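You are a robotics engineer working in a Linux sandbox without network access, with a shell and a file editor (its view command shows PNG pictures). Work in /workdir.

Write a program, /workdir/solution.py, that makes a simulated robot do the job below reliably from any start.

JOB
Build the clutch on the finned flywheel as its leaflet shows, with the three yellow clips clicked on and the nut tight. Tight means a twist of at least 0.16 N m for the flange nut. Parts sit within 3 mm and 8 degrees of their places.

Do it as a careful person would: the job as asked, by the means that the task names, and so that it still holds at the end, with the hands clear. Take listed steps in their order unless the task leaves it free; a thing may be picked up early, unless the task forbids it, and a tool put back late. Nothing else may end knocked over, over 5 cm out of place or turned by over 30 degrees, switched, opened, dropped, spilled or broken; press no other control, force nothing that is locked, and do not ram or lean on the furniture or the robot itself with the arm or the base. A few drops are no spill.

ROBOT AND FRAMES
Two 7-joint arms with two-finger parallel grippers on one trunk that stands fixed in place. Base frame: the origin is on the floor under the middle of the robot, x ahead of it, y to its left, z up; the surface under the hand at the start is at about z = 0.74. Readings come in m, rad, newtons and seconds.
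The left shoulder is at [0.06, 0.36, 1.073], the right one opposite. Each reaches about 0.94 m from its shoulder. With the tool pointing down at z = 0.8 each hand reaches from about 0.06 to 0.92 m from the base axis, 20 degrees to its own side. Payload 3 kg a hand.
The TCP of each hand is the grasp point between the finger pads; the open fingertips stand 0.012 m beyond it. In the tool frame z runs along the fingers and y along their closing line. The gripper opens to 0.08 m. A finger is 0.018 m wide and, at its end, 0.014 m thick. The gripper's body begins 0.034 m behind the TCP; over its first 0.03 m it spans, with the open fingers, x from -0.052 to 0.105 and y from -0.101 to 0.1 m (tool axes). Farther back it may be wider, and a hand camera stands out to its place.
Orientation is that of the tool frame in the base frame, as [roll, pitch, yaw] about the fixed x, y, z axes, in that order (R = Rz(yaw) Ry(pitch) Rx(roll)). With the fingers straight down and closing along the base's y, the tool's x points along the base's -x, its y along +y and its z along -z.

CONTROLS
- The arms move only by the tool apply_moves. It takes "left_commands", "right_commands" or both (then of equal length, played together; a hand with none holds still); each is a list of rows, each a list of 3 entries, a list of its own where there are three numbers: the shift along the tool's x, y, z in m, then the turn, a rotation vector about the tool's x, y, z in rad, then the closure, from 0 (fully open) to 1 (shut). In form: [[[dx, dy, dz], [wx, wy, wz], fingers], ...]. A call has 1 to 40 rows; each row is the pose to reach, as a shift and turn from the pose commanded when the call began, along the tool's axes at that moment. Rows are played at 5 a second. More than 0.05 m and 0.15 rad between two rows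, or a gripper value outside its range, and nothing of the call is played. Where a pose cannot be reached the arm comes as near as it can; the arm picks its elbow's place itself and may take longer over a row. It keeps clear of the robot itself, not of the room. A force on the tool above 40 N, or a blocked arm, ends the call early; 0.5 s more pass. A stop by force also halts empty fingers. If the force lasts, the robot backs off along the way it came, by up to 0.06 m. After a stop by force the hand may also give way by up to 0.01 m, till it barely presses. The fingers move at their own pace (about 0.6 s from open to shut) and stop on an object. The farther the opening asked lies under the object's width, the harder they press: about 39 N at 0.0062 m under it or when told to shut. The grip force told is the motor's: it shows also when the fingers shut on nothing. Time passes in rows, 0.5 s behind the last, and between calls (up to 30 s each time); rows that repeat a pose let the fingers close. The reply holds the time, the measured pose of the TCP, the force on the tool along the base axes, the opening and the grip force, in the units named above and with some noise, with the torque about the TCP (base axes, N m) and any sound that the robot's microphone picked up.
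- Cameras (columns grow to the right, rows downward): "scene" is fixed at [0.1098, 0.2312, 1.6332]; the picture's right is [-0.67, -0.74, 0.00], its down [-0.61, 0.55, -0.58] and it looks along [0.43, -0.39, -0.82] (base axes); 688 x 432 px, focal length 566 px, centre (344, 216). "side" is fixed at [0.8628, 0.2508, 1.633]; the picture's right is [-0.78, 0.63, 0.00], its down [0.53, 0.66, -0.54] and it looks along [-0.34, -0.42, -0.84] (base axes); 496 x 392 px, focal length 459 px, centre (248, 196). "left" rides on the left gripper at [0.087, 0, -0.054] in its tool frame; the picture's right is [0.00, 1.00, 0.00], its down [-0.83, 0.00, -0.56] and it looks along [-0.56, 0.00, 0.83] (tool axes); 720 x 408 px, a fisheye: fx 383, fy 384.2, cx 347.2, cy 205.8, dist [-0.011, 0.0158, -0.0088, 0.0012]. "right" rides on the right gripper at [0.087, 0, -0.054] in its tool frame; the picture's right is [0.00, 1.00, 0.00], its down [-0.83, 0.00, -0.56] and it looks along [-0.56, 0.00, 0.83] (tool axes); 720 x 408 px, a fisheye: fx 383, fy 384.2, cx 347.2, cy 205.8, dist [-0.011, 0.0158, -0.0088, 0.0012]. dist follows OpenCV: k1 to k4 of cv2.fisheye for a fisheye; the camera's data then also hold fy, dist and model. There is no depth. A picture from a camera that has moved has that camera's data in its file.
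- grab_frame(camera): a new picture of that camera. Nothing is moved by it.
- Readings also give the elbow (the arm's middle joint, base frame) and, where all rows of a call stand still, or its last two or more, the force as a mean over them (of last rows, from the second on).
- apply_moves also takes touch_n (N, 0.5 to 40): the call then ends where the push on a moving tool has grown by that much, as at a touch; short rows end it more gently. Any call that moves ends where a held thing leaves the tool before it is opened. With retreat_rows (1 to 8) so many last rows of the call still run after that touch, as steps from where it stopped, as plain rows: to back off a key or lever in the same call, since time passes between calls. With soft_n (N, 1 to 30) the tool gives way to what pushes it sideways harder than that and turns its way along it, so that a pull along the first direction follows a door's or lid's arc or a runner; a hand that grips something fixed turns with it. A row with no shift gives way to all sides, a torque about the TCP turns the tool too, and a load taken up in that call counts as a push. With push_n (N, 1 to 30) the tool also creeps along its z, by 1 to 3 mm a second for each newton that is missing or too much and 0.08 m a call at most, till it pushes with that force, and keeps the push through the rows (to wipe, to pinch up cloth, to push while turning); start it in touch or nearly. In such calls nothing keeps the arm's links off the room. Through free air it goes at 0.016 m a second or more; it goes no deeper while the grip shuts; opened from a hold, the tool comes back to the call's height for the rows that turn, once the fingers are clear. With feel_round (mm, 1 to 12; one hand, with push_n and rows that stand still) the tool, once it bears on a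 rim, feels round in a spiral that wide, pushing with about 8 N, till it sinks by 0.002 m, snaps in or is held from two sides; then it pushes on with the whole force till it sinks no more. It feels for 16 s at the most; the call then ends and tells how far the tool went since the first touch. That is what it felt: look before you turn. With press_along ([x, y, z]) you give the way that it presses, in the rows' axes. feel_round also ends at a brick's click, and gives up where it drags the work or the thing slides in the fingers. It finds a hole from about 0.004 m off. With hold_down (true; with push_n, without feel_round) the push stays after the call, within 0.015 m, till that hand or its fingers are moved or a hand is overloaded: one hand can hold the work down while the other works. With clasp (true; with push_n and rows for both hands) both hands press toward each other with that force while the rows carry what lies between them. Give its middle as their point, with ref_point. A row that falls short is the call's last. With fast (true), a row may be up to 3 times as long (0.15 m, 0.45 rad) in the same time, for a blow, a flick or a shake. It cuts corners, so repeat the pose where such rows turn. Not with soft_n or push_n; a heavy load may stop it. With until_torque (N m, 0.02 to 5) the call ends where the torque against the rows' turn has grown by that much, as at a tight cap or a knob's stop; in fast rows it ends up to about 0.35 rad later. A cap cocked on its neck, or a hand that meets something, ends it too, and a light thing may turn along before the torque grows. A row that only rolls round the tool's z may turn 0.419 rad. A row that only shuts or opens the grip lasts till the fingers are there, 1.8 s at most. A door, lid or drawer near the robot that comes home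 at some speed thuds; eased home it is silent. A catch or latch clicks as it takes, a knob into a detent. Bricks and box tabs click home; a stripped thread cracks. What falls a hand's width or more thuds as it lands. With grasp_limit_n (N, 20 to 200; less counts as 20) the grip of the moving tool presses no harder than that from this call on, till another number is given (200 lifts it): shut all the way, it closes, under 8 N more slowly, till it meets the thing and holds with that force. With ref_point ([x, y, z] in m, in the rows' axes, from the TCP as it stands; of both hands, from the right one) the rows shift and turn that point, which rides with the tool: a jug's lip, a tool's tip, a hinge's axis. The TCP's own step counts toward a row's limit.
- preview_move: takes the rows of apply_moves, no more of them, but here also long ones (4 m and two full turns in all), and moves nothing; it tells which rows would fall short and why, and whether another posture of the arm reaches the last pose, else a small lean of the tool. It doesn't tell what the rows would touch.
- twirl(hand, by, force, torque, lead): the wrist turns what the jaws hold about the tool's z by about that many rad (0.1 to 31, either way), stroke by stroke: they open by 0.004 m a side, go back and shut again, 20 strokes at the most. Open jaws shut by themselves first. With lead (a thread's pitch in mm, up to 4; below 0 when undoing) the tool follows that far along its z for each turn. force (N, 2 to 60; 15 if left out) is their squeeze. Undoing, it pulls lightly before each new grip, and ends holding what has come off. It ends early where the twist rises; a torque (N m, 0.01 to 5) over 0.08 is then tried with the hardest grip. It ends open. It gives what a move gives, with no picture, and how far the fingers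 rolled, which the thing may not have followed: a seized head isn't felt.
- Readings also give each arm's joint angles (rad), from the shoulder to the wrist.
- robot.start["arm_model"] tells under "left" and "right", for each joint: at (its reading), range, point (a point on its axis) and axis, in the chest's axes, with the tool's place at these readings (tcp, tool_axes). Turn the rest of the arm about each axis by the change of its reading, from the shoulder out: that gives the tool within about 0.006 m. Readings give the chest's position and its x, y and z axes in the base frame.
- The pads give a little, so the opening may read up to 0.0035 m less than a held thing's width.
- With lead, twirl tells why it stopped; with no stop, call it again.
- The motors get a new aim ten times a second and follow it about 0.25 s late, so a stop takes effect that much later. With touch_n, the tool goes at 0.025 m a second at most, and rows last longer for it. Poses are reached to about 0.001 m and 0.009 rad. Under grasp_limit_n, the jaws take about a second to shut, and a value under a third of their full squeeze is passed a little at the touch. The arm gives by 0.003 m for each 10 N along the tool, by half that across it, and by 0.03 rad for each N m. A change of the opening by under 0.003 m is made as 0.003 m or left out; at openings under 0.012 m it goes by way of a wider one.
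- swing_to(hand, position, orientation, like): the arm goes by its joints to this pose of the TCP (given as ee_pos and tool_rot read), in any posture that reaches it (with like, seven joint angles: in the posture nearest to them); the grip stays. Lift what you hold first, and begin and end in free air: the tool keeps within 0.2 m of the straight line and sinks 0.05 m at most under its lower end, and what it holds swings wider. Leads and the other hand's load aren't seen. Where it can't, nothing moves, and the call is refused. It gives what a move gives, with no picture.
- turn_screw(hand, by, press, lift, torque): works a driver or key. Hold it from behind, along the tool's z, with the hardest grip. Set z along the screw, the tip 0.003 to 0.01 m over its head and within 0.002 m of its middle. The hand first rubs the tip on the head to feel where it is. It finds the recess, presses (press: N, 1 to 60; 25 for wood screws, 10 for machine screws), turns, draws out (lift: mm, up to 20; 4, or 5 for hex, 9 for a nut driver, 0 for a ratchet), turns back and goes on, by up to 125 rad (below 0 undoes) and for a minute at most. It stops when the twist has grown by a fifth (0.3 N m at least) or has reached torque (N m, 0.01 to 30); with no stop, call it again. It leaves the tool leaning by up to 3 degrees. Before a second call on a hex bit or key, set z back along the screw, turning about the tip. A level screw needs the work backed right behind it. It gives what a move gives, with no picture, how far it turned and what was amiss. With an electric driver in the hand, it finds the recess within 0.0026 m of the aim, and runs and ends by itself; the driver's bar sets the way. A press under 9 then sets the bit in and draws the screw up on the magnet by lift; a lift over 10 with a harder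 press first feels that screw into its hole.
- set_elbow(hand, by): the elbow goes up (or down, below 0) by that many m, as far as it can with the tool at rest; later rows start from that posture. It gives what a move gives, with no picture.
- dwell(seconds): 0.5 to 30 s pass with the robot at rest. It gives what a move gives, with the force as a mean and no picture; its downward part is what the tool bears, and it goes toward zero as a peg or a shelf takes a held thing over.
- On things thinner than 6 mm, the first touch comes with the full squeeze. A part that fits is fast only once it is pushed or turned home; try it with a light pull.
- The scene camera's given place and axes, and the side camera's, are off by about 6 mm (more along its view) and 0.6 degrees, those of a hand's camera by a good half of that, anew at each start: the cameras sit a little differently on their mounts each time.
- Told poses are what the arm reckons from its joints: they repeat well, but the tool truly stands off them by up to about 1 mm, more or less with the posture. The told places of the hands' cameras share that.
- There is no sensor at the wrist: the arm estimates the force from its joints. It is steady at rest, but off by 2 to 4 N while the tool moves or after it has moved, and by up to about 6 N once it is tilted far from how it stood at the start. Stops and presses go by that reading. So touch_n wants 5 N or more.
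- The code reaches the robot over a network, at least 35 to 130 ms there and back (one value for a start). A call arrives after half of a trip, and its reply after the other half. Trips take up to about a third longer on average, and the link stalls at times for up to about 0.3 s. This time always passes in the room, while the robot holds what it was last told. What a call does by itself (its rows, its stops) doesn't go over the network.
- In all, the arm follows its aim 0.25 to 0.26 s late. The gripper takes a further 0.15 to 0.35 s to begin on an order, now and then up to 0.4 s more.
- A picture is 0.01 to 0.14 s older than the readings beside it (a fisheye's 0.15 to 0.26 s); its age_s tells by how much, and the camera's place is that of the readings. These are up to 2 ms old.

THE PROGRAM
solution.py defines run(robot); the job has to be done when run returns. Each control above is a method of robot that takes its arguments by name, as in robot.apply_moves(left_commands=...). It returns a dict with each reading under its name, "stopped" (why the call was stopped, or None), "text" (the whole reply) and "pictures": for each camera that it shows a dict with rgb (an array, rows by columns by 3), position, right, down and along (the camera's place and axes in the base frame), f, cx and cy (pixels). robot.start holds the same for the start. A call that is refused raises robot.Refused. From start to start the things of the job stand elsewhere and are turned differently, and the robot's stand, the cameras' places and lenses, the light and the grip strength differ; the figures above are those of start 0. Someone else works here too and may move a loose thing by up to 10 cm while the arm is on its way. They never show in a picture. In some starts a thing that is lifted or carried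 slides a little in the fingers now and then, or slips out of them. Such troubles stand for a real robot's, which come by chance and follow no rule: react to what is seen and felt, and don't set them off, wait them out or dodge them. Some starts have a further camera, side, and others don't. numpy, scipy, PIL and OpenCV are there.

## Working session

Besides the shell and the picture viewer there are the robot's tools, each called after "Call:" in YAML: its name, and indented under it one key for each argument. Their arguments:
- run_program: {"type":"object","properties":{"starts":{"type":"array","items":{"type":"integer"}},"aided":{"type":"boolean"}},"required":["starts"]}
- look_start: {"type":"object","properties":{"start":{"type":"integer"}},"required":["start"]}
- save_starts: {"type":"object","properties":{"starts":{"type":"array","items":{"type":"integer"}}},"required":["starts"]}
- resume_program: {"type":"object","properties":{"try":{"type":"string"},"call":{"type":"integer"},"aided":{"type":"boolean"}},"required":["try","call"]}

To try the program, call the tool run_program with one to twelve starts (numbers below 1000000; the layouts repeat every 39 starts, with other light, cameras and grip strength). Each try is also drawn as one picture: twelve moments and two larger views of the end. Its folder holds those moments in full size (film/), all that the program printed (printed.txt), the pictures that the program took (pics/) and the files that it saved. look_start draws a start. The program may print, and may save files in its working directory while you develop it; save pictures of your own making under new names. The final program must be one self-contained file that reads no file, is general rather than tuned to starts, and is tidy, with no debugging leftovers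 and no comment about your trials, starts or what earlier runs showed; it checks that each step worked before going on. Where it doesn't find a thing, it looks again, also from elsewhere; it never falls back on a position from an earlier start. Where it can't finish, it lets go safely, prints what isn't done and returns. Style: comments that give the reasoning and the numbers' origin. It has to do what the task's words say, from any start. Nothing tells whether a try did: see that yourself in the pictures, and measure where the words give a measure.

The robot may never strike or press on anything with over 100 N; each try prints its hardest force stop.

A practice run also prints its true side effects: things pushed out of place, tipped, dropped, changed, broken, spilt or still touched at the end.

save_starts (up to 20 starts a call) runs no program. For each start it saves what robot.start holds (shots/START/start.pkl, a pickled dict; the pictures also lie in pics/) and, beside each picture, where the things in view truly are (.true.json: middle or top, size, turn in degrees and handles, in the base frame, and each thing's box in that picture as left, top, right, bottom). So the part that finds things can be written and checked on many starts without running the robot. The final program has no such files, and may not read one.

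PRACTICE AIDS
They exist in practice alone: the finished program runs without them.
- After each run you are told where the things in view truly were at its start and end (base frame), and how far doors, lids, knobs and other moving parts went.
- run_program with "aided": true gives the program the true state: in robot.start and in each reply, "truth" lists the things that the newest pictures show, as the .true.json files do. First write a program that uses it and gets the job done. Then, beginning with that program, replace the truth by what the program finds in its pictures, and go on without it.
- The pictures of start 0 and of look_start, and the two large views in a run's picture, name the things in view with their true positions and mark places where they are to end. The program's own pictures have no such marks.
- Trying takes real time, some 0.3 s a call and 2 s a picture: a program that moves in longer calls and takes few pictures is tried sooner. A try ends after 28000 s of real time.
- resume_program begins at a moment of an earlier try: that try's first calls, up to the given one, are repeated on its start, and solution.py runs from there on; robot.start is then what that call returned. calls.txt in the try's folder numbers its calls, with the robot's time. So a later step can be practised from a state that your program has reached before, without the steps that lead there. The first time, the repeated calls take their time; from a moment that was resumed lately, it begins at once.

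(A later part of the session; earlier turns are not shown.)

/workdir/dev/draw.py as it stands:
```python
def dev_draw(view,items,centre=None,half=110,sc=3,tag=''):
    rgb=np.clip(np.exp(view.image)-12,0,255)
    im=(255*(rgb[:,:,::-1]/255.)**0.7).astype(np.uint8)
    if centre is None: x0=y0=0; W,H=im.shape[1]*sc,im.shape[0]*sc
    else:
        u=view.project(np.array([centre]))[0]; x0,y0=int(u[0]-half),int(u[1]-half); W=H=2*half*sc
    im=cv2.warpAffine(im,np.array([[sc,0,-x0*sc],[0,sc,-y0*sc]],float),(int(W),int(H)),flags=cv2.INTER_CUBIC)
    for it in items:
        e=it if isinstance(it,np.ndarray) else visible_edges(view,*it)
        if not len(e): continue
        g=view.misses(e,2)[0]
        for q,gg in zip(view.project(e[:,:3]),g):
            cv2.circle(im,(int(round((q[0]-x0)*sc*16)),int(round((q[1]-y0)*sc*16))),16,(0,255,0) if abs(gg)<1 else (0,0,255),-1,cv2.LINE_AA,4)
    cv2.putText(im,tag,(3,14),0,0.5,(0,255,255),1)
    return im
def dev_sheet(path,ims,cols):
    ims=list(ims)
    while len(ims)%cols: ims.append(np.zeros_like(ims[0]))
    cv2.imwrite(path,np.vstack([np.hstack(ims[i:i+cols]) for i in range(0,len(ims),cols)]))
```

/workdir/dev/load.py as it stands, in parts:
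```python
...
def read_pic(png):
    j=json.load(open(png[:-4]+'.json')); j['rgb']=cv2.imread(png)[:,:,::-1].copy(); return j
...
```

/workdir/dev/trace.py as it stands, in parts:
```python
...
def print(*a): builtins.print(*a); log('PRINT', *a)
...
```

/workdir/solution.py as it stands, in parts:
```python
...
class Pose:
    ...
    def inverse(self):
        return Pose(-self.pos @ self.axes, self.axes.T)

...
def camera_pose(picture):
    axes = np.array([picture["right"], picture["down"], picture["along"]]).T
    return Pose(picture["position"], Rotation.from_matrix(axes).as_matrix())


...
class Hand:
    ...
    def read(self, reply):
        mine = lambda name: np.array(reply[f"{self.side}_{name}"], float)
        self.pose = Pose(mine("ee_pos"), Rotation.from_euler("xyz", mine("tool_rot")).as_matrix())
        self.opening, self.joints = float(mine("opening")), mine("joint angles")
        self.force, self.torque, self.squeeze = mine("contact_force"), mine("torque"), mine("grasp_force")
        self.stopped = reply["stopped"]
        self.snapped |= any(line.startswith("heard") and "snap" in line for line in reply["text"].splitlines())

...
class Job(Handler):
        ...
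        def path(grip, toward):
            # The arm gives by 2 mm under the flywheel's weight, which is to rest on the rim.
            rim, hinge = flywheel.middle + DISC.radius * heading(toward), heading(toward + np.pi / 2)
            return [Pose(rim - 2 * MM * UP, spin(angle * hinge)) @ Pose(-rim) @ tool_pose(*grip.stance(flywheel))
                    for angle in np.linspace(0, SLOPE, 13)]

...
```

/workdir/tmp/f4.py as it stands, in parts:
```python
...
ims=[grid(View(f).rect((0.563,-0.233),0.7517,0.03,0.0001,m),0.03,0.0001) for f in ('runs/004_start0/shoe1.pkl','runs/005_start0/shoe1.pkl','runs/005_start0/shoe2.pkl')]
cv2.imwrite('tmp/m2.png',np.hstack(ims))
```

View /workdir/tmp/m1.png

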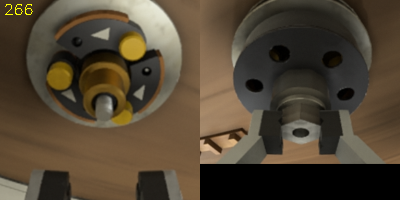

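Call:
run_program:
  starts: [1062,2077,3092,4107,5122,6137,7152,8167,9182,10197,11212,12227]

```text
start 1062: the program ran to its end; ended at 997 s after 785 calls; force stops 0; side effects: none; picture: runs/081_start1062/film.png
truly, at the start (base frame, m): finned flywheel middle [0.784, -0.006, 0.776], turned 155.0 degrees; copper shim middle [0.645, 0.086, 0.756], turned -90.0 degrees; clutch shoe middle [0.501, -0.026, 0.746], turned -177.0 degrees; copper shim middle [0.645, 0.04, 0.756], turned -90.0 degrees; clutch shoe middle [0.714, 0.198, 0.746], turned 178.0 degrees; copper shim middle [0.645, -0.006, 0.756], turned -90.0 degrees; clutch shoe middle [0.575, 0.117, 0.746], turned -118.0 degrees; bronze bush middle [0.751, -0.313, 0.756], turned -3.0 degrees; clutch drum middle [0.6, -0.371, 0.76], turned -106.0 degrees; pivot clip middle [0.81, -0.298, 0.744], turned 117.0 degrees; pivot clip middle [0.63, -0.157, 0.744], turned 58.0 degrees; pivot clip middle [0.514, -0.25, 0.744], turned -86.0 degrees; flange nut middle [0.629, -0.104, 0.747], turned 101.0 degrees; valve cap middle [0.645, 0.281, 0.751], turned -90.0 degrees; inlet strainer middle [0.73, 0.32, 0.766], turned -90.0 degrees; valve cap middle [0.645, 0.353, 0.751], turned -90.0 degrees
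truly, at the end (base frame, m): finned flywheel middle [0.757, -0.089, 0.776], turned 144.0 degrees; copper shim middle [0.742, -0.11, 0.761], turned -36.0 degrees; clutch shoe middle [0.737, -0.079, 0.768], turned 115.0 degrees; copper shim middle [0.783, -0.092, 0.761], turned -76.0 degrees; clutch shoe middle [0.777, -0.077, 0.768], turned -6.0 degrees; copper shim middle [0.746, -0.066, 0.761], turned -156.0 degrees; clutch shoe middle [0.758, -0.112, 0.768], turned -126.0 degrees; bronze bush middle [0.757, -0.089, 0.786], turned -40.0 degrees; clutch drum middle [0.758, -0.089, 0.782], turned -94.0 degrees; pivot clip middle [0.747, -0.066, 0.778], turned 48.0 degrees; pivot clip middle [0.742, -0.11, 0.778], turned 50.0 degrees; pivot clip middle [0.782, -0.092, 0.778], turned -111.0 degrees; flange nut middle [0.757, -0.089, 0.809], turned -116.0 degrees; valve cap middle [0.645, 0.353, 0.751], turned -90.0 degrees; valve cap middle [0.645, 0.425, 0.751], turned -90.0 degrees; valve cap middle [0.645, 0.281, 0.751], turned -90.0 degrees
Setback 1: the shoe has left the fingers.
Setback 2: the clip is not where it was.
Putting it back, as the bush has slid in the fingers.
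Putting it back, as the nut has slid in the fingers.
The clutch is built.

start 2077: the program ran to its end; ended at 759 s after 566 calls; force stops 0; side effects: none; picture: runs/081_start2077/film.png
truly, at the start (base frame, m): finned flywheel middle [0.643, -0.252, 0.776], turned -13.0 degrees; copper shim middle [0.595, -0.014, 0.756], turned -90.0 degrees; clutch shoe middle [0.435, -0.32, 0.746], turned -53.0 degrees; copper shim middle [0.6, -0.041, 0.747], turned -73.0 degrees; clutch shoe middle [0.718, -0.053, 0.746], turned 59.0 degrees; copper shim middle [0.59, -0.104, 0.756], turned -90.0 degrees; clutch shoe middle [0.451, 0.008, 0.746], turned 5.0 degrees; bronze bush middle [0.735, -0.354, 0.756], turned 70.0 degrees; clutch drum middle [0.688, -0.435, 0.76], turned 95.0 degrees; pivot clip middle [0.759, -0.453, 0.744], turned -111.0 degrees; pivot clip middle [0.532, -0.207, 0.744], turned 172.0 degrees; pivot clip middle [0.669, -0.56, 0.744], turned -108.0 degrees; flange nut middle [0.604, -0.36, 0.747], turned 65.0 degrees; valve cap middle [0.595, 0.181, 0.751], turned -90.0 degrees; valve cap middle [0.595, 0.253, 0.751], turned -90.0 degrees
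truly, at the end (base frame, m): finned flywheel middle [0.653, -0.255, 0.776], turned -41.0 degrees; copper shim middle [0.67, -0.235, 0.761], turned 157.0 degrees; clutch shoe middle [0.672, -0.267, 0.768], turned -70.0 degrees; copper shim middle [0.662, -0.278, 0.761], turned -47.0 degrees; clutch shoe middle [0.654, -0.232, 0.768], turned 51.0 degrees; copper shim middle [0.628, -0.25, 0.761], turned -101.0 degrees; clutch shoe middle [0.633, -0.265, 0.768], turned 170.0 degrees; bronze bush middle [0.653, -0.255, 0.786], turned 37.0 degrees; clutch drum middle [0.653, -0.255, 0.782], turned 79.0 degrees; pivot clip middle [0.662, -0.279, 0.778], turned -167.0 degrees; pivot clip middle [0.628, -0.25, 0.778], turned 156.0 degrees; flange nut middle [0.653, -0.255, 0.809], turned 103.0 degrees; valve cap middle [0.595, 0.325, 0.751], turned -90.0 degrees; valve cap middle [0.595, 0.253, 0.751], turned -90.0 degrees; valve cap middle [0.595, 0.181, 0.751], turned -90.0 degrees; sealing ring middle [0.68, 0.315, 0.757], turned -90.0 degrees
Setback 1: the shoe is not where it was.
The clutch is built.

start 3092: the program ran to its end; ended at 763 s after 555 calls; force stops 0; side effects: none; picture: runs/081_start3092/film.png
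truly, at the start (base frame, m): finned flywheel middle [0.719, -0.23, 0.776], turned 58.0 degrees; copper shim middle [0.644, 0.021, 0.747], turned -96.0 degrees; clutch shoe middle [0.544, -0.089, 0.746], turned 114.0 degrees; copper shim middle [0.645, -0.01, 0.756], turned -90.0 degrees; clutch shoe middle [0.59, -0.213, 0.746], turned -57.0 degrees; copper shim middle [0.645, -0.056, 0.756], turned -90.0 degrees; clutch shoe middle [0.76, -0.025, 0.746], turned 170.0 degrees; bronze bush middle [0.77, -0.089, 0.756], turned -82.0 degrees; clutch drum middle [0.707, -0.466, 0.76], turned 18.0 degrees; pivot clip middle [0.592, -0.154, 0.744], turned 3.0 degrees; pivot clip middle [0.621, -0.115, 0.744], turned 6.0 degrees; pivot clip middle [0.607, -0.469, 0.744], turned 155.0 degrees; flange nut middle [0.819, -0.343, 0.747], turned 72.0 degrees; valve cap middle [0.645, 0.231, 0.751], turned -90.0 degrees; valve cap middle [0.645, 0.303, 0.751], turned -90.0 degrees; inlet strainer middle [0.73, 0.27, 0.766], turned -90.0 degrees
truly, at the end (base frame, m): finned flywheel middle [0.727, -0.231, 0.776], turned 45.0 degrees; copper shim middle [0.72, -0.256, 0.761], turned -129.0 degrees; clutch shoe middle [0.704, -0.228, 0.768], turned 135.0 degrees; copper shim middle [0.751, -0.224, 0.761], turned -74.0 degrees; clutch shoe middle [0.735, -0.252, 0.768], turned -105.0 degrees; copper shim middle [0.708, -0.213, 0.761], turned -135.0 degrees; clutch shoe middle [0.74, -0.213, 0.768], turned 17.0 degrees; bronze bush middle [0.727, -0.232, 0.786], turned -99.0 degrees; clutch drum middle [0.727, -0.231, 0.782], turned -14.0 degrees; pivot clip middle [0.72, -0.256, 0.778], turned -11.0 degrees; pivot clip middle [0.709, -0.213, 0.778], turned 31.0 degrees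; pivot clip middle [0.752, -0.225, 0.778], turned -7.0 degrees; flange nut middle [0.727, -0.231, 0.809], turned -120.0 degrees; valve cap middle [0.645, 0.375, 0.751], turned -90.0 degrees; valve cap middle [0.645, 0.303, 0.751], turned -90.0 degrees; valve cap middle [0.645, 0.231, 0.751], turned -90.0 degrees
The clutch is built.

start 4107: the program ran to its end; ended at 794 s after 597 calls; force stops 0; side effects: none; picture: runs/081_start4107/film.png
truly, at the start (base frame, m): finned flywheel middle [0.679, -0.15, 0.776], turned 166.0 degrees; copper shim middle [0.645, 0.086, 0.756], turned -90.0 degrees; clutch shoe middle [0.517, -0.109, 0.746], turned -90.0 degrees; copper shim middle [0.645, 0.04, 0.756], turned -90.0 degrees; clutch shoe middle [0.798, 0.139, 0.746], turned 160.0 degrees; copper shim middle [0.645, -0.006, 0.756], turned -90.0 degrees; clutch shoe middle [0.532, -0.193, 0.746], turned 56.0 degrees; bronze bush middle [0.55, -0.357, 0.756], turned -169.0 degrees; clutch drum middle [0.772, -0.451, 0.76], turned -157.0 degrees; pivot clip middle [0.828, -0.172, 0.744], turned -15.0 degrees; pivot clip middle [0.743, -0.362, 0.744], turned 173.0 degrees; pivot clip middle [0.794, -0.009, 0.744], turned 45.0 degrees; flange nut middle [0.8, -0.236, 0.747], turned 149.0 degrees; valve cap middle [0.645, 0.281, 0.751], turned -90.0 degrees; valve cap middle [0.645, 0.353, 0.751], turned -90.0 degrees; inlet strainer middle [0.73, 0.32, 0.766], turned -90.0 degrees
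truly, at the end (base frame, m): finned flywheel middle [0.689, -0.151, 0.776], turned 144.0 degrees; copper shim middle [0.674, -0.172, 0.761], turned -37.0 degrees; clutch shoe middle [0.69, -0.174, 0.768], turned -126.0 degrees; copper shim middle [0.715, -0.153, 0.761], turned -96.0 degrees; clutch shoe middle [0.669, -0.14, 0.768], turned 116.0 degrees; copper shim middle [0.679, -0.127, 0.761], turned -156.0 degrees; clutch shoe middle [0.709, -0.139, 0.768], turned -6.0 degrees; bronze bush middle [0.69, -0.151, 0.786], turned 172.0 degrees; clutch drum middle [0.69, -0.151, 0.782], turned -97.0 degrees; pivot clip middle [0.674, -0.171, 0.778], turned 54.0 degrees; pivot clip middle [0.679, -0.127, 0.778], turned 169.0 degrees; pivot clip middle [0.715, -0.153, 0.778], turned -141.0 degrees; flange nut middle [0.689, -0.151, 0.809], turned -61.0 degrees; valve cap middle [0.645, 0.353, 0.751], turned -90.0 degrees; valve cap middle [0.645, 0.425, 0.751], turned -90.0 degrees; valve cap middle [0.645, 0.281, 0.751], turned -90.0 degrees
The clutch is built.

start 5122: the program ran to its end; ended at 992 s after 755 calls; force stops 1, the hardest at 46 N; side effects: none; picture: runs/081_start5122/film.png
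truly, at the start (base frame, m): finned flywheel middle [0.487, -0.303, 0.776], turned -134.0 degrees; copper shim middle [0.645, 0.086, 0.756], turned -90.0 degrees; clutch shoe middle [0.817, 0.03, 0.746], turned -167.0 degrees; copper shim middle [0.645, 0.04, 0.756], turned -90.0 degrees; clutch shoe middle [0.582, 0.08, 0.746], turned -24.0 degrees; copper shim middle [0.65, 0.006, 0.751], turned -92.0 degrees; clutch shoe middle [0.747, 0.195, 0.746], turned 24.0 degrees; bronze bush middle [0.764, 0.093, 0.756], turned -61.0 degrees; clutch drum middle [0.528, -0.112, 0.76], turned -109.0 degrees; pivot clip middle [0.531, 0.007, 0.744], turned 125.0 degrees; pivot clip middle [0.844, -0.15, 0.744], turned 35.0 degrees; pivot clip middle [0.656, -0.466, 0.744], turned 61.0 degrees; flange nut middle [0.723, -0.274, 0.747], turned 40.0 degrees; valve cap middle [0.645, 0.281, 0.751], turned -90.0 degrees; inlet strainer middle [0.73, 0.32, 0.766], turned -90.0 degrees; valve cap middle [0.645, 0.353, 0.751], turned -90.0 degrees
truly, at the end (base frame, m): finned flywheel middle [0.492, -0.305, 0.776], turned -149.0 degrees; clutch shoe middle [0.474, -0.319, 0.768], turned -178.0 degrees; clutch shoe middle [0.513, -0.313, 0.768], turned -57.0 degrees; clutch shoe middle [0.489, -0.282, 0.768], turned 61.0 degrees; bronze bush middle [0.492, -0.305, 0.786], turned 158.0 degrees; clutch drum middle [0.492, -0.305, 0.782], turned -150.0 degrees; flange nut middle [0.492, -0.305, 0.809], turned 54.0 degrees; valve cap middle [0.645, 0.353, 0.751], turned -90.0 degrees; valve cap middle [0.645, 0.425, 0.751], turned -90.0 degrees; valve cap middle [0.645, 0.281, 0.751], turned -90.0 degrees
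Setback 1: the shim has left the fingers.
Setback 2: the shoe is not where it was.
Putting it back, as the shoe has slid in the fingers.
The clutch is built.

start 6137: the program ran to its end; ended at 1013 s after 795 calls; force stops 0; side effects: none; picture: runs/081_start6137/film.png
truly, at the start (base frame, m): finned flywheel middle [0.548, -0.263, 0.776], turned 144.0 degrees; copper shim middle [0.645, -0.014, 0.756], turned -90.0 degrees; clutch shoe middle [0.467, -0.154, 0.746], turned 1.0 degrees; copper shim middle [0.645, -0.06, 0.756], turned -90.0 degrees; clutch shoe middle [0.666, -0.257, 0.746], turned 22.0 degrees; copper shim middle [0.645, -0.106, 0.756], turned -90.0 degrees; clutch shoe middle [0.695, -0.181, 0.746], turned -24.0 degrees; bronze bush middle [0.785, -0.202, 0.756], turned -95.0 degrees; clutch drum middle [0.538, -0.45, 0.76], turned 93.0 degrees; pivot clip middle [0.762, -0.311, 0.744], turned -107.0 degrees; pivot clip middle [0.846, -0.431, 0.744], turned 29.0 degrees; pivot clip middle [0.644, -0.325, 0.744], turned -103.0 degrees; flange nut middle [0.704, -0.069, 0.747], turned -58.0 degrees; valve cap middle [0.645, 0.181, 0.751], turned -90.0 degrees; inlet strainer middle [0.73, 0.22, 0.766], turned -90.0 degrees; valve cap middle [0.645, 0.253, 0.751], turned -90.0 degrees
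truly, at the end (base frame, m): finned flywheel middle [0.554, -0.264, 0.776], turned 124.0 degrees; copper shim middle [0.552, -0.238, 0.761], turned -163.0 degrees; clutch shoe middle [0.539, -0.247, 0.768], turned 95.0 degrees; copper shim middle [0.577, -0.275, 0.761], turned -116.0 degrees; clutch shoe middle [0.576, -0.259, 0.768], turned -25.0 degrees; copper shim middle [0.533, -0.278, 0.761], turned -55.0 degrees; clutch shoe middle [0.547, -0.285, 0.768], turned -146.0 degrees; bronze bush middle [0.554, -0.264, 0.786], turned -115.0 degrees; clutch drum middle [0.555, -0.264, 0.782], turned 64.0 degrees; pivot clip middle [0.533, -0.278, 0.778], turned -118.0 degrees; pivot clip middle [0.552, -0.238, 0.778], turned -15.0 degrees; pivot clip middle [0.577, -0.275, 0.778], turned -111.0 degrees; flange nut middle [0.554, -0.264, 0.809], turned -8.0 degrees; valve cap middle [0.645, 0.325, 0.751], turned -90.0 degrees; valve cap middle [0.645, 0.253, 0.751], turned -90.0 degrees; valve cap middle [0.645, 0.181, 0.751], turned -90.0 degrees
Setback 1: the shim has left the fingers.
Setback 2: the shim has left the fingers.
The clutch is built.

start 7152: the program ran to its end; ended at 1006 s after 818 calls; force stops 0; side effects: none; picture: runs/081_start7152/film.png
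truly, at the start (base frame, m): finned flywheel middle [0.459, -0.076, 0.776], turned -97.0 degrees; copper shim middle [0.595, 0.086, 0.756], turned -90.0 degrees; clutch shoe middle [0.504, 0.054, 0.746], turned 71.0 degrees; copper shim middle [0.595, 0.04, 0.756], turned -90.0 degrees; clutch shoe middle [0.717, 0.14, 0.746], turned -133.0 degrees; copper shim middle [0.595, -0.006, 0.756], turned -90.0 degrees; clutch shoe middle [0.564, 0.212, 0.746], turned 116.0 degrees; bronze bush middle [0.671, -0.351, 0.756], turned -73.0 degrees; clutch drum middle [0.497, -0.207, 0.76], turned -93.0 degrees; pivot clip middle [0.731, -0.184, 0.744], turned 63.0 degrees; pivot clip middle [0.62, -0.432, 0.744], turned -11.0 degrees; pivot clip middle [0.645, -0.192, 0.744], turned -133.0 degrees; flange nut middle [0.763, -0.096, 0.747], turned 84.0 degrees; valve cap middle [0.595, 0.281, 0.751], turned -90.0 degrees; inlet strainer middle [0.68, 0.32, 0.766], turned -90.0 degrees; valve cap middle [0.595, 0.353, 0.751], turned -90.0 degrees
truly, at the end (base frame, m): finned flywheel middle [0.466, -0.076, 0.776], turned -122.0 degrees; copper shim middle [0.467, -0.051, 0.761], turned 157.0 degrees; clutch shoe middle [0.453, -0.058, 0.768], turned 89.0 degrees; copper shim middle [0.444, -0.088, 0.761], turned -84.0 degrees; clutch shoe middle [0.488, -0.074, 0.768], turned -31.0 degrees; copper shim middle [0.488, -0.09, 0.761], turned -122.0 degrees; clutch shoe middle [0.457, -0.097, 0.768], turned -151.0 degrees; bronze bush middle [0.467, -0.077, 0.786], turned -94.0 degrees; clutch drum middle [0.467, -0.076, 0.782], turned -122.0 degrees; pivot clip middle [0.467, -0.051, 0.778], turned -15.0 degrees; pivot clip middle [0.488, -0.09, 0.778], turned 126.0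 degrees; pivot clip middle [0.444, -0.089, 0.778], turned -145.0 degrees; flange nut middle [0.466, -0.076, 0.809], turned -108.0 degrees; valve cap middle [0.595, 0.353, 0.751], turned -90.0 degrees; valve cap middle [0.595, 0.425, 0.751], turned -90.0 degrees; valve cap middle [0.595, 0.281, 0.751], turned -90.0 degrees
Setback 1: the clip has left the fingers.
Setback 2: the drum has left the fingers.
The clutch is built.

start 8167: the program ran to its end; ended at 917 s after 701 calls; force stops 1, the hardest at 52 N; side effects: none; picture: runs/081_start8167/film.png
truly, at the start (base frame, m): finned flywheel middle [0.624, -0.105, 0.776], turned 78.0 degrees; copper shim middle [0.695, 0.086, 0.756], turned -90.0 degrees; clutch shoe middle [0.602, 0.03, 0.746], turned 125.0 degrees; copper shim middle [0.697, 0.054, 0.747], turned -90.0 degrees; clutch shoe middle [0.628, 0.128, 0.746], turned 78.0 degrees; copper shim middle [0.696, 0.009, 0.747], turned -82.0 degrees; clutch shoe middle [0.634, -0.209, 0.746], turned 95.0 degrees; bronze bush middle [0.735, -0.262, 0.756], turned -123.0 degrees; clutch drum middle [0.873, -0.415, 0.76], turned 120.0 degrees; pivot clip middle [0.686, -0.301, 0.744], turned 28.0 degrees; pivot clip middle [0.841, -0.094, 0.744], turned -50.0 degrees; pivot clip middle [0.769, -0.175, 0.744], turned -69.0 degrees; flange nut middle [0.663, -0.365, 0.747], turned 90.0 degrees; valve cap middle [0.695, 0.281, 0.751], turned -90.0 degrees
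truly, at the end (base frame, m): finned flywheel middle [0.562, -0.09, 0.776], turned 53.0 degrees; copper shim middle [0.585, -0.081, 0.761], turned 6.0 degrees; clutch shoe middle [0.539, -0.091, 0.768], turned 145.0 degrees; copper shim middle [0.541, -0.075, 0.761], turned 144.0 degrees; clutch shoe middle [0.573, -0.11, 0.768], turned -97.0 degrees; copper shim middle [0.559, -0.116, 0.761], turned -73.0 degrees; clutch shoe middle [0.573, -0.071, 0.768], turned 23.0 degrees; bronze bush middle [0.562, -0.091, 0.786], turned -149.0 degrees; clutch drum middle [0.562, -0.09, 0.782], turned 112.0 degrees; pivot clip middle [0.559, -0.116, 0.778], turned 19.0 degrees; pivot clip middle [0.585, -0.081, 0.778], turned 76.0 degrees; pivot clip middle [0.541, -0.075, 0.778], turned -141.0 degrees; flange nut middle [0.562, -0.09, 0.809], turned 64.0 degrees; valve cap middle [0.695, 0.353, 0.751], turned -90.0 degrees; valve cap middle [0.695, 0.425, 0.751], turned -90.0 degrees; valve cap middle [0.695, 0.281, 0.751], turned -90.0 degrees
Setback 1: the flywheel is not where it was.
Setback 2: the drum has left the fingers.
The clutch is built.

start 9182: the program ran to its end; ended at 809 s after 634 calls; force stops 0; side effects: none; picture: runs/081_start9182/film.png
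truly, at the start (base frame, m): finned flywheel middle [0.58, -0.146, 0.776], turned 5.0 degrees; copper shim middle [0.645, 0.086, 0.756], turned -90.0 degrees; clutch shoe middle [0.589, -0.034, 0.746], turned 123.0 degrees; copper shim middle [0.645, 0.04, 0.756], turned -90.0 degrees; clutch shoe middle [0.515, 0.017, 0.746], turned 61.0 degrees; copper shim middle [0.645, -0.006, 0.756], turned -90.0 degrees; clutch shoe middle [0.733, -0.187, 0.746], turned -138.0 degrees; bronze bush middle [0.751, 0.097, 0.756], turned -15.0 degrees; clutch drum middle [0.761, -0.396, 0.76], turned 13.0 degrees; pivot clip middle [0.691, -0.009, 0.744], turned -150.0 degrees; pivot clip middle [0.564, -0.37, 0.744], turned 22.0 degrees; pivot clip middle [0.598, -0.306, 0.744], turned -141.0 degrees; flange nut middle [0.643, -0.332, 0.747], turned 59.0 degrees; valve cap middle [0.645, 0.281, 0.751], turned -90.0 degrees; valve cap middle [0.645, 0.353, 0.751], turned -90.0 degrees; inlet strainer middle [0.73, 0.32, 0.766], turned -90.0 degrees
truly, at the end (base frame, m): finned flywheel middle [0.591, -0.144, 0.776], turned -20.0 degrees; clutch shoe middle [0.613, -0.149, 0.768], turned -49.0 degrees; clutch shoe middle [0.584, -0.123, 0.768], turned 71.0 degrees; clutch shoe middle [0.576, -0.161, 0.768], turned -170.0 degrees; bronze bush middle [0.591, -0.144, 0.786], turned -33.0 degrees; clutch drum middle [0.591, -0.144, 0.782], turned -20.0 degrees; flange nut middle [0.591, -0.144, 0.809], turned 58.0 degrees; valve cap middle [0.645, 0.353, 0.751], turned -90.0 degrees; valve cap middle [0.645, 0.425, 0.751], turned -90.0 degrees; valve cap middle [0.645, 0.281, 0.751], turned -90.0 degrees
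Setback 1: the shoe is not where it was.
The clutch is built.

start 10197: the program ran to its end; ended at 850 s after 677 calls; force stops 0; side effects: none; picture: runs/081_start10197/film.png
truly, at the start (base frame, m): finned flywheel middle [0.564, -0.081, 0.776], turned 23.0 degrees; copper shim middle [0.695, 0.086, 0.756], turned -90.0 degrees; clutch shoe middle [0.866, -0.159, 0.746], turned -159.0 degrees; copper shim middle [0.691, 0.029, 0.751], turned -96.0 degrees; clutch shoe middle [0.589, 0.115, 0.746], turned -10.0 degrees; copper shim middle [0.695, -0.006, 0.756], turned -90.0 degrees; clutch shoe middle [0.861, 0.09, 0.746], turned -175.0 degrees; bronze bush middle [0.746, -0.313, 0.756], turned 180.0 degrees; clutch drum middle [0.581, -0.298, 0.76], turned -108.0 degrees; pivot clip middle [0.668, -0.159, 0.744], turned -108.0 degrees; pivot clip middle [0.738, -0.106, 0.744], turned 30.0 degrees; pivot clip middle [0.657, -0.393, 0.744], turned 5.0 degrees; flange nut middle [0.722, -0.414, 0.747], turned -140.0 degrees
truly, at the end (base frame, m): finned flywheel middle [0.575, -0.08, 0.776], turned -20.0 degrees; copper shim middle [0.591, -0.099, 0.761], turned -141.0 degrees; clutch shoe middle [0.559, -0.096, 0.768], turned -170.0 degrees; clutch shoe middle [0.596, -0.084, 0.768], turned -50.0 degrees; copper shim middle [0.549, -0.084, 0.761], turned -80.0 degrees; clutch shoe middle [0.568, -0.058, 0.768], turned 70.0 degrees; bronze bush middle [0.575, -0.08, 0.786], turned 135.0 degrees; clutch drum middle [0.575, -0.08, 0.782], turned -140.0 degrees; pivot clip middle [0.591, -0.099, 0.778], turned -145.0 degrees; pivot clip middle [0.549, -0.084, 0.778], turned -8.0 degrees; pivot clip middle [0.583, -0.056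, 0.778], turned -103.0 degrees; flange nut middle [0.575, -0.08, 0.809], turned 166.0 degrees; valve cap middle [0.695, 0.353, 0.751], turned -90.0 degrees; valve cap middle [0.695, 0.425, 0.751], turned -90.0 degrees; valve cap middle [0.695, 0.281, 0.751], turned -90.0 degrees
Setback 1: the nut is not where it was.
The clutch is built.

start 11212: the program ran to its end; ended at 932 s after 689 calls; force stops 0; side effects: none; picture: runs/081_start11212/film.png
truly, at the start (base frame, m): finned flywheel middle [0.751, 0.176, 0.776], turned -104.0 degrees; copper shim middle [0.595, 0.086, 0.756], turned -90.0 degrees; clutch shoe middle [0.598, -0.095, 0.746], turned -165.0 degrees; copper shim middle [0.595, 0.04, 0.756], turned -90.0 degrees; clutch shoe middle [0.753, -0.096, 0.746], turned -173.0 degrees; copper shim middle [0.599, 0.008, 0.747], turned -88.0 degrees; clutch shoe middle [0.453, 0.094, 0.746], turned -174.0 degrees; bronze bush middle [0.487, -0.1, 0.756], turned 112.0 degrees; clutch drum middle [0.686, -0.407, 0.76], turned 112.0 degrees; pivot clip middle [0.735, -0.208, 0.744], turned 54.0 degrees; pivot clip middle [0.52, -0.007, 0.744], turned -77.0 degrees; pivot clip middle [0.608, -0.27, 0.744], turned 115.0 degrees; flange nut middle [0.68, -0.095, 0.747], turned 14.0 degrees; valve cap middle [0.595, 0.281, 0.751], turned -90.0 degrees; valve cap middle [0.595, 0.353, 0.751], turned -90.0 degrees; inlet strainer middle [0.68, 0.32, 0.766], turned -90.0 degrees
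truly, at the end (base frame, m): finned flywheel middle [0.729, 0.142, 0.776], turned -145.0 degrees; clutch shoe middle [0.712, 0.127, 0.768], turned -174.0 degrees; clutch shoe middle [0.751, 0.135, 0.768], turned -55.0 degrees; clutch shoe middle [0.724, 0.164, 0.768], turned 65.0 degrees; bronze bush middle [0.729, 0.142, 0.786], turned 86.0 degrees; clutch drum middle [0.73, 0.142, 0.782], turned 154.0 degrees; pivot clip middle [0.744, 0.121, 0.778], turned -131.0 degrees; flange nut middle [0.729, 0.142, 0.809], turned -10.0 degrees; valve cap middle [0.595, 0.353, 0.751], turned -90.0 degrees; valve cap middle [0.595, 0.425, 0.751], turned -90.0 degrees; valve cap middle [0.595, 0.281, 0.751], turned -90.0 degrees; inlet strainer middle [0.68, 0.32, 0.766], turned -90.0 degrees; sealing ring middle [0.68, 0.415, 0.757], turned -90.0 degrees
Setback 1: the flywheel is not where it was.
The clutch is built.

start 12227: the program ran to its end; ended at 988 s after 696 calls; force stops 0; side effects: none; picture: runs/081_start12227/film.png
truly, at the start (base frame, m): finned flywheel middle [0.734, 0.008, 0.776], turned -64.0 degrees; copper shim middle [0.595, 0.086, 0.756], turned -90.0 degrees; clutch shoe middle [0.625, -0.099, 0.746], turned 6.0 degrees; copper shim middle [0.595, 0.04, 0.756], turned -90.0 degrees; clutch shoe middle [0.718, -0.145, 0.746], turned 172.0 degrees; copper shim middle [0.595, -0.006, 0.756], turned -90.0 degrees; clutch shoe middle [0.518, 0.15, 0.746], turned 51.0 degrees; bronze bush middle [0.581, -0.285, 0.756], turned -11.0 degrees; clutch drum middle [0.727, -0.343, 0.76], turned -32.0 degrees; pivot clip middle [0.63, -0.348, 0.744], turned 12.0 degrees; pivot clip middle [0.754, -0.245, 0.744], turned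 -118.0 degrees; pivot clip middle [0.54, -0.138, 0.744], turned 114.0 degrees; flange nut middle [0.618, -0.216, 0.747], turned -62.0 degrees; valve cap middle [0.595, 0.281, 0.751], turned -90.0 degrees; air chamber middle [0.76, 0.32, 0.777], turned -90.0 degrees; inlet strainer middle [0.68, 0.32, 0.766], turned -90.0 degrees
truly, at the end (base frame, m): finned flywheel middle [0.706, 0.012, 0.776], turned -99.0 degrees; clutch shoe middle [0.726, 0.022, 0.768], turned -9.0 degrees; clutch shoe middle [0.706, -0.01, 0.768], turned -130.0 degrees; clutch shoe middle [0.687, 0.024, 0.768], turned 109.0 degrees; bronze bush middle [0.707, 0.012, 0.786], turned -32.0 degrees; clutch drum middle [0.707, 0.011, 0.782], turned -38.0 degrees; pivot clip middle [0.69, -0.008, 0.778], turned 48.0 degrees; pivot clip middle [0.697, 0.036, 0.778], turned 76.0 degrees; flange nut middle [0.706, 0.012, 0.809], turned -96.0 degrees; valve cap middle [0.595, 0.353, 0.751], turned -90.0 degrees; valve cap middle [0.595, 0.425, 0.751], turned -90.0 degrees; valve cap middle [0.595, 0.281, 0.751], turned -90.0 degrees; inlet strainer middle [0.68, 0.32, 0.766], turned -90.0 degrees; sealing ring middle [0.68, 0.415, 0.757], turned -90.0 degrees
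The clutch is built.
```

```bash
cd /workdir && md5sum solution.py && wc -l solution.py && cat tmp/m1.py && ls -d */ && ls -dt runs/* 2>/dev/null | head -15
```

```text
0e70e57d65342abb1ec414c755d6b11e  solution.py
2504 solution.py
exec(open('/workdir/dev/load.py').read())
END={258:(.718,-.19),259:(.584,-.294),260:(.718,-.14),261:(.687,-.173),262:(.65,-.114),263:(.66,-.147),264:(.696,-.137),265:(.546,-.126),266:(.671,-.126),267:(.453,-.096),268:(.493,-.022),269:(.645,-.268)}
tiles=[]
for s,xy in END.items():
    pngs=sorted(glob.glob('runs/080_start%d/pics/*.png'%s),key=lambda p:int(os.path.basename(p).split('_')[0]))[4:]
    best=None
    def crop(p,z):
        j=read_pic(p)
        if 'dist' not in j: return None
        q=camera_pose(j).inverse()(np.array([*xy,z])); r=np.hypot(q[0],q[1]); a=np.arctan2(r,q[2]); u=q[:2]/r*a*j['f']+(j['cx'],j['cy'])
        h=0.06/np.linalg.norm(q)*j['f']
        if a>0.5 or np.linalg.norm(q)>0.2: return None
        M=np.array([[100/h,0,100-u[0]*100/h],[0,100/h,100-u[1]*100/h]]); return cv2.warpAffine(j['rgb'],M,(200,200))
    for p in pngs[-45:]:
        c=crop(p,0.778)
        if c is None: continue
        f=c.astype(float); y=((f[...,1]>2.2*f[...,2])&(f[...,1]>0.72*f[...,0])&(f[...,1]>110)).sum()
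        if y>700: best=c
    last=crop(pngs[-1],0.79)
    t=np.hstack([best if best is not None else np.zeros((200,200,3),np.uint8),last if last is not None else np.zeros((200,200,3),np.uint8)]).copy()
    cv2.putText(t,str(s),(3,14),0,0.5,(255,255,0),1); tiles.append(t)
cv2.imwrite('tmp/m1.png',np.vstack([np.hstack(tiles[i:i+3]) for i in range(0,12,3)])[:,:,::-1])
__pycache__/
dev/
pics/
runs/
shots/
src/
start0/
tmp/
runs/081_start1062
runs/081_start12227
runs/081_start7152
runs/081_start5122
runs/081_start6137
runs/081_start8167
runs/081_start11212
runs/081_start10197
runs/081_start9182
runs/081_start4107
runs/081_start3092
runs/081_start2077
runs/080_start265
runs/080_start266
runs/080_start260
```

```bash
cd /workdir && ls runs/081_start2077 runs/081_start2077/film && for s in 1062 2077 3092 4107 5122 6137 7152 8167 9182 10197 11212 12227; do echo "== $s"; cat runs/081_start$s/printed.txt | cut -c1-260; done
```

```text
runs/081_start2077:
calls.txt
film
film.png
pics
printed.txt
solution.py

runs/081_start2077/film:
00_0s.png
01_22s.png
02_71s.png
03_93s.png
04_133s.png
05_171s.png
06_241s.png
07_307s.png
08_421s.png
09_522s.png
10_681s.png
11_759s.png
== 1062
Setback 1: the shoe has left the fingers.
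Setback 2: the clip is not where it was.
Putting it back, as the bush has slid in the fingers.
Putting it back, as the nut has slid in the fingers.
The clutch is built.
== 2077
Setback 1: the shoe is not where it was.
The clutch is built.
== 3092
The clutch is built.
== 4107
The clutch is built.
== 5122
Setback 1: the shim has left the fingers.
Setback 2: the shoe is not where it was.
Putting it back, as the shoe has slid in the fingers.
The clutch is built.
== 6137
Setback 1: the shim has left the fingers.
Setback 2: the shim has left the fingers.
The clutch is built.
== 7152
Setback 1: the clip has left the fingers.
Setback 2: the drum has left the fingers.
The clutch is built.
== 8167
Setback 1: the flywheel is not where it was.
Setback 2: the drum has left the fingers.
The clutch is built.
== 9182
Setback 1: the shoe is not where it was.
The clutch is built.
== 10197
Setback 1: the nut is not where it was.
The clutch is built.
== 11212
Setback 1: the flywheel is not where it was.
The clutch is built.
== 12227
The clutch is built.
```

```bash
cd /workdir && tail -8 runs/081_start2077/calls.txt | cut -c1-400; for s in 1062 2077 3092 4107 5122 6137 7152 8167 9182 10197 11212 12227; do cmp solution.py runs/081_start$s/solution.py && echo same $s; done; ls runs/081_start2077/pics | tail -4; cat $(ls runs/081_start2077/pics/*.json | tail -1)
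```

```text
559 748.9 s apply_moves
560 749.8 s apply_moves
561 750.9 s dwell
562 751.0 s grab_frame
563 753.1 s apply_moves
564 754.0 s apply_moves
565 754.8 s apply_moves
566 758.5 s swing_to
same 1062
same 2077
same 3092
same 4107
same 5122
same 6137
same 7152
same 8167
same 9182
same 10197
same 11212
same 12227
607_right.json
607_right.png
612_right.json
612_right.png
{"position": [0.7094, -0.3194, 0.8748], "right": [-0.7528, -0.6581, -0.0147], "down": [-0.555, 0.6223, 0.552], "along": [-0.3541, 0.4237, -0.8337], "f": 383.0, "cx": 347.2, "cy": 205.8, "fy": 384.2, "dist": [-0.011, 0.0158, -0.0088, 0.0012], "model": "fisheye", "age_s": 0.168}
```

View /workdir/runs/081_start2077/film.png

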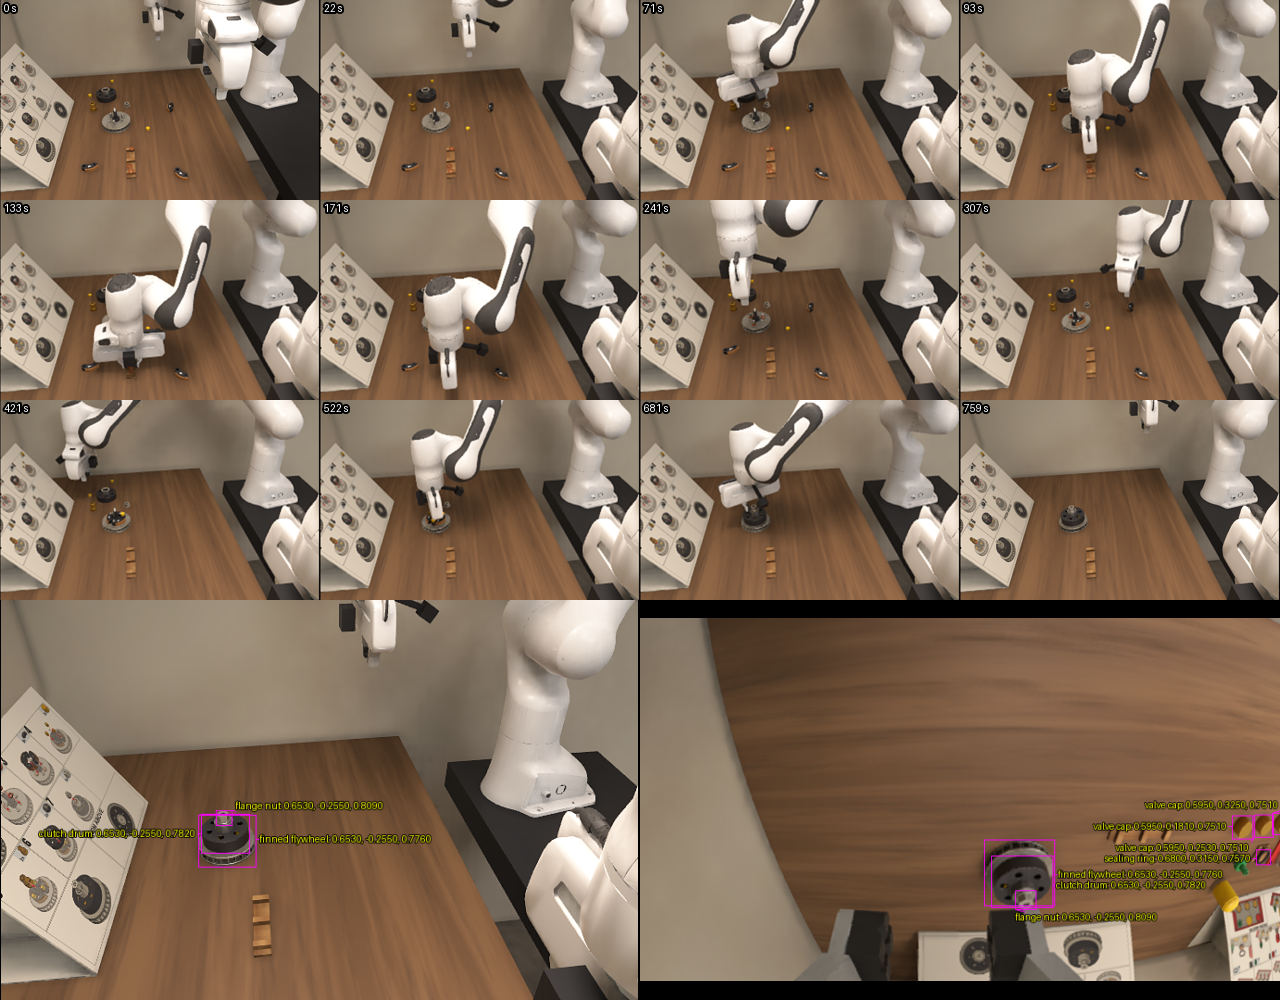

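```bash
cd /workdir && cat > tmp/m2.py <<'EOF'
exec(open('/workdir/dev/load.py').read())
S=[1062,2077,3092,4107,5122,6137,7152,8167,9182,10197,11212,12227]
def pics(s): return sorted(glob.glob('runs/081_start%d/pics/*.png'%s),key=lambda p:int(os.path.basename(p).split('_')[0]))[4:]
q0=camera_pose(read_pic(pics(2077)[-1])).inverse()(np.array([.653,-.255,.809]))
tiles=[]
for s in S:
    pngs=pics(s)
    xy=camera_pose(read_pic(pngs[-1]))(q0)[:2]; print(s,xy.round(3))
    best=None
    def crop(p,z):
        j=read_pic(p)
        if 'dist' not in j: return None
        q=camera_pose(j).inverse()(np.array([*xy,z])); r=np.hypot(q[0],q[1]); a=np.arctan2(r,q[2]); u=q[:2]/r*a*j['f']+(j['cx'],j['cy'])
        h=0.06/np.linalg.norm(q)*j['f']
        if a>0.5 or np.linalg.norm(q)>0.2: return None
        M=np.array([[120/h,0,120-u[0]*120/h],[0,120/h,120-u[1]*120/h]]); return cv2.warpAffine(j['rgb'],M,(240,240))
    for p in pngs[-70:]:
        c=crop(p,0.778)
        if c is None: continue
        f=c.astype(float); y=((f[...,1]>2.2*f[...,2])&(f[...,1]>0.72*f[...,0])&(f[...,1]>110)).sum()
        if y>1000: best=c
    last=crop(pngs[-1],0.79)
    z=np.zeros((240,240,3),np.uint8)
    t=np.hstack([best if best is not None else z,last if last is not None else z]).copy()
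    cv2.putText(t,str(s),(3,14),0,0.5,(255,255,0),1); tiles.append(t)
cv2.imwrite('tmp/m2.png',np.vstack([np.hstack(tiles[i:i+3]) for i in range(0,12,3)])[:,:,::-1])
EOF
python3 tmp/m2.py; md5sum solution.py
```

```text
1062 [ 0.757 -0.091]
2077 [ 0.653 -0.255]
3092 [ 0.727 -0.232]
4107 [ 0.689 -0.151]
5122 [ 0.492 -0.306]
6137 [ 0.553 -0.264]
7152 [ 0.468 -0.078]
8167 [ 0.562 -0.091]
9182 [ 0.591 -0.145]
10197 [ 0.574 -0.08 ]
11212 [0.729 0.142]
12227 [0.707 0.013]
0e70e57d65342abb1ec414c755d6b11e  solution.py
```

View /workdir/tmp/m2.png

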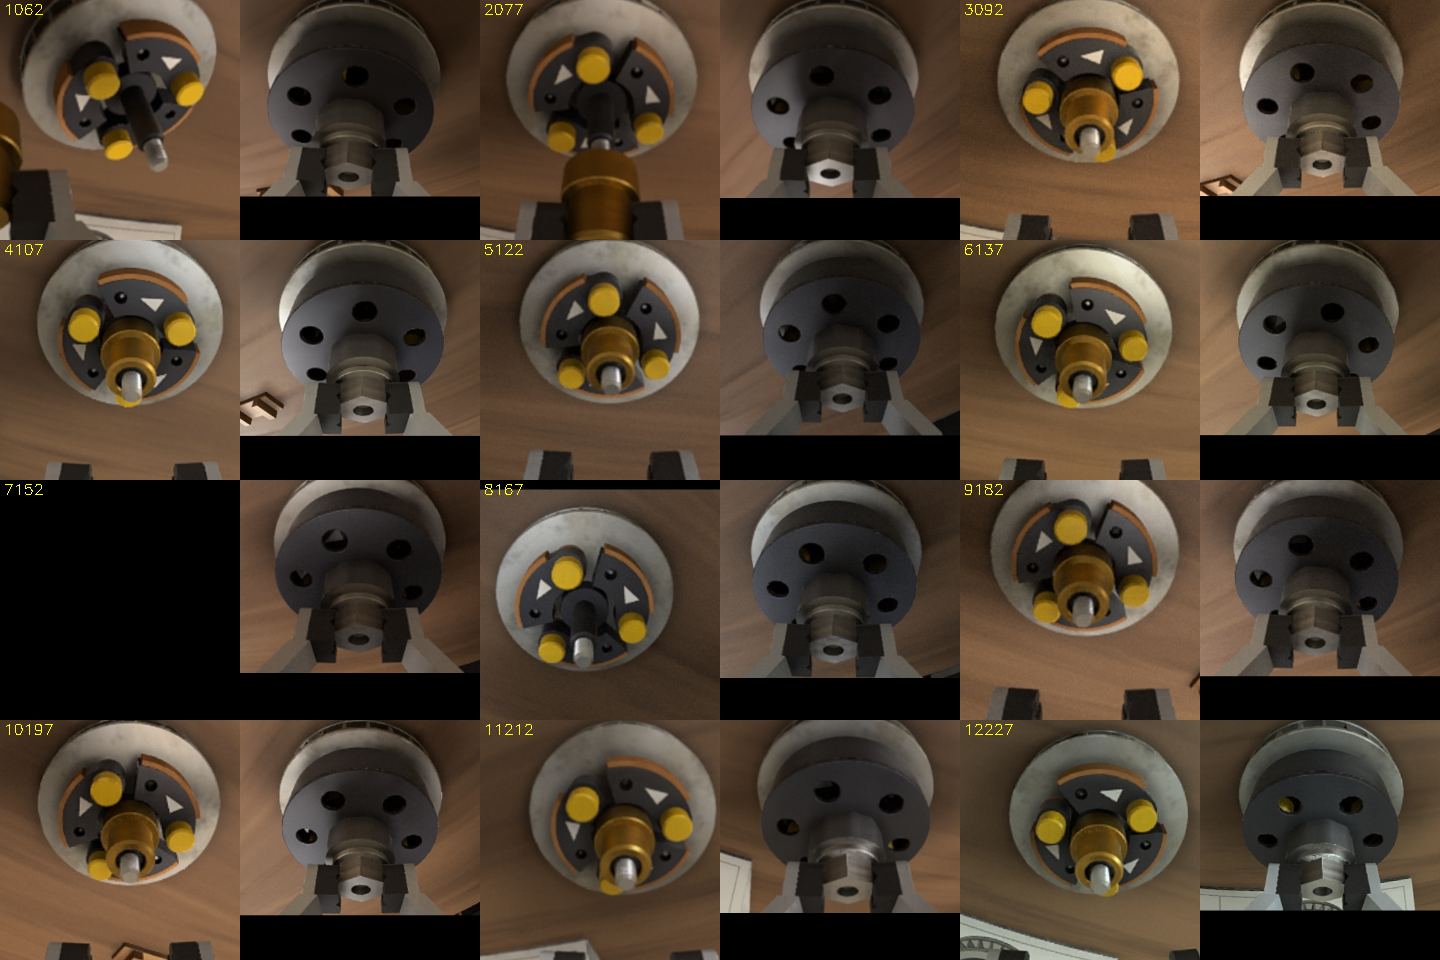

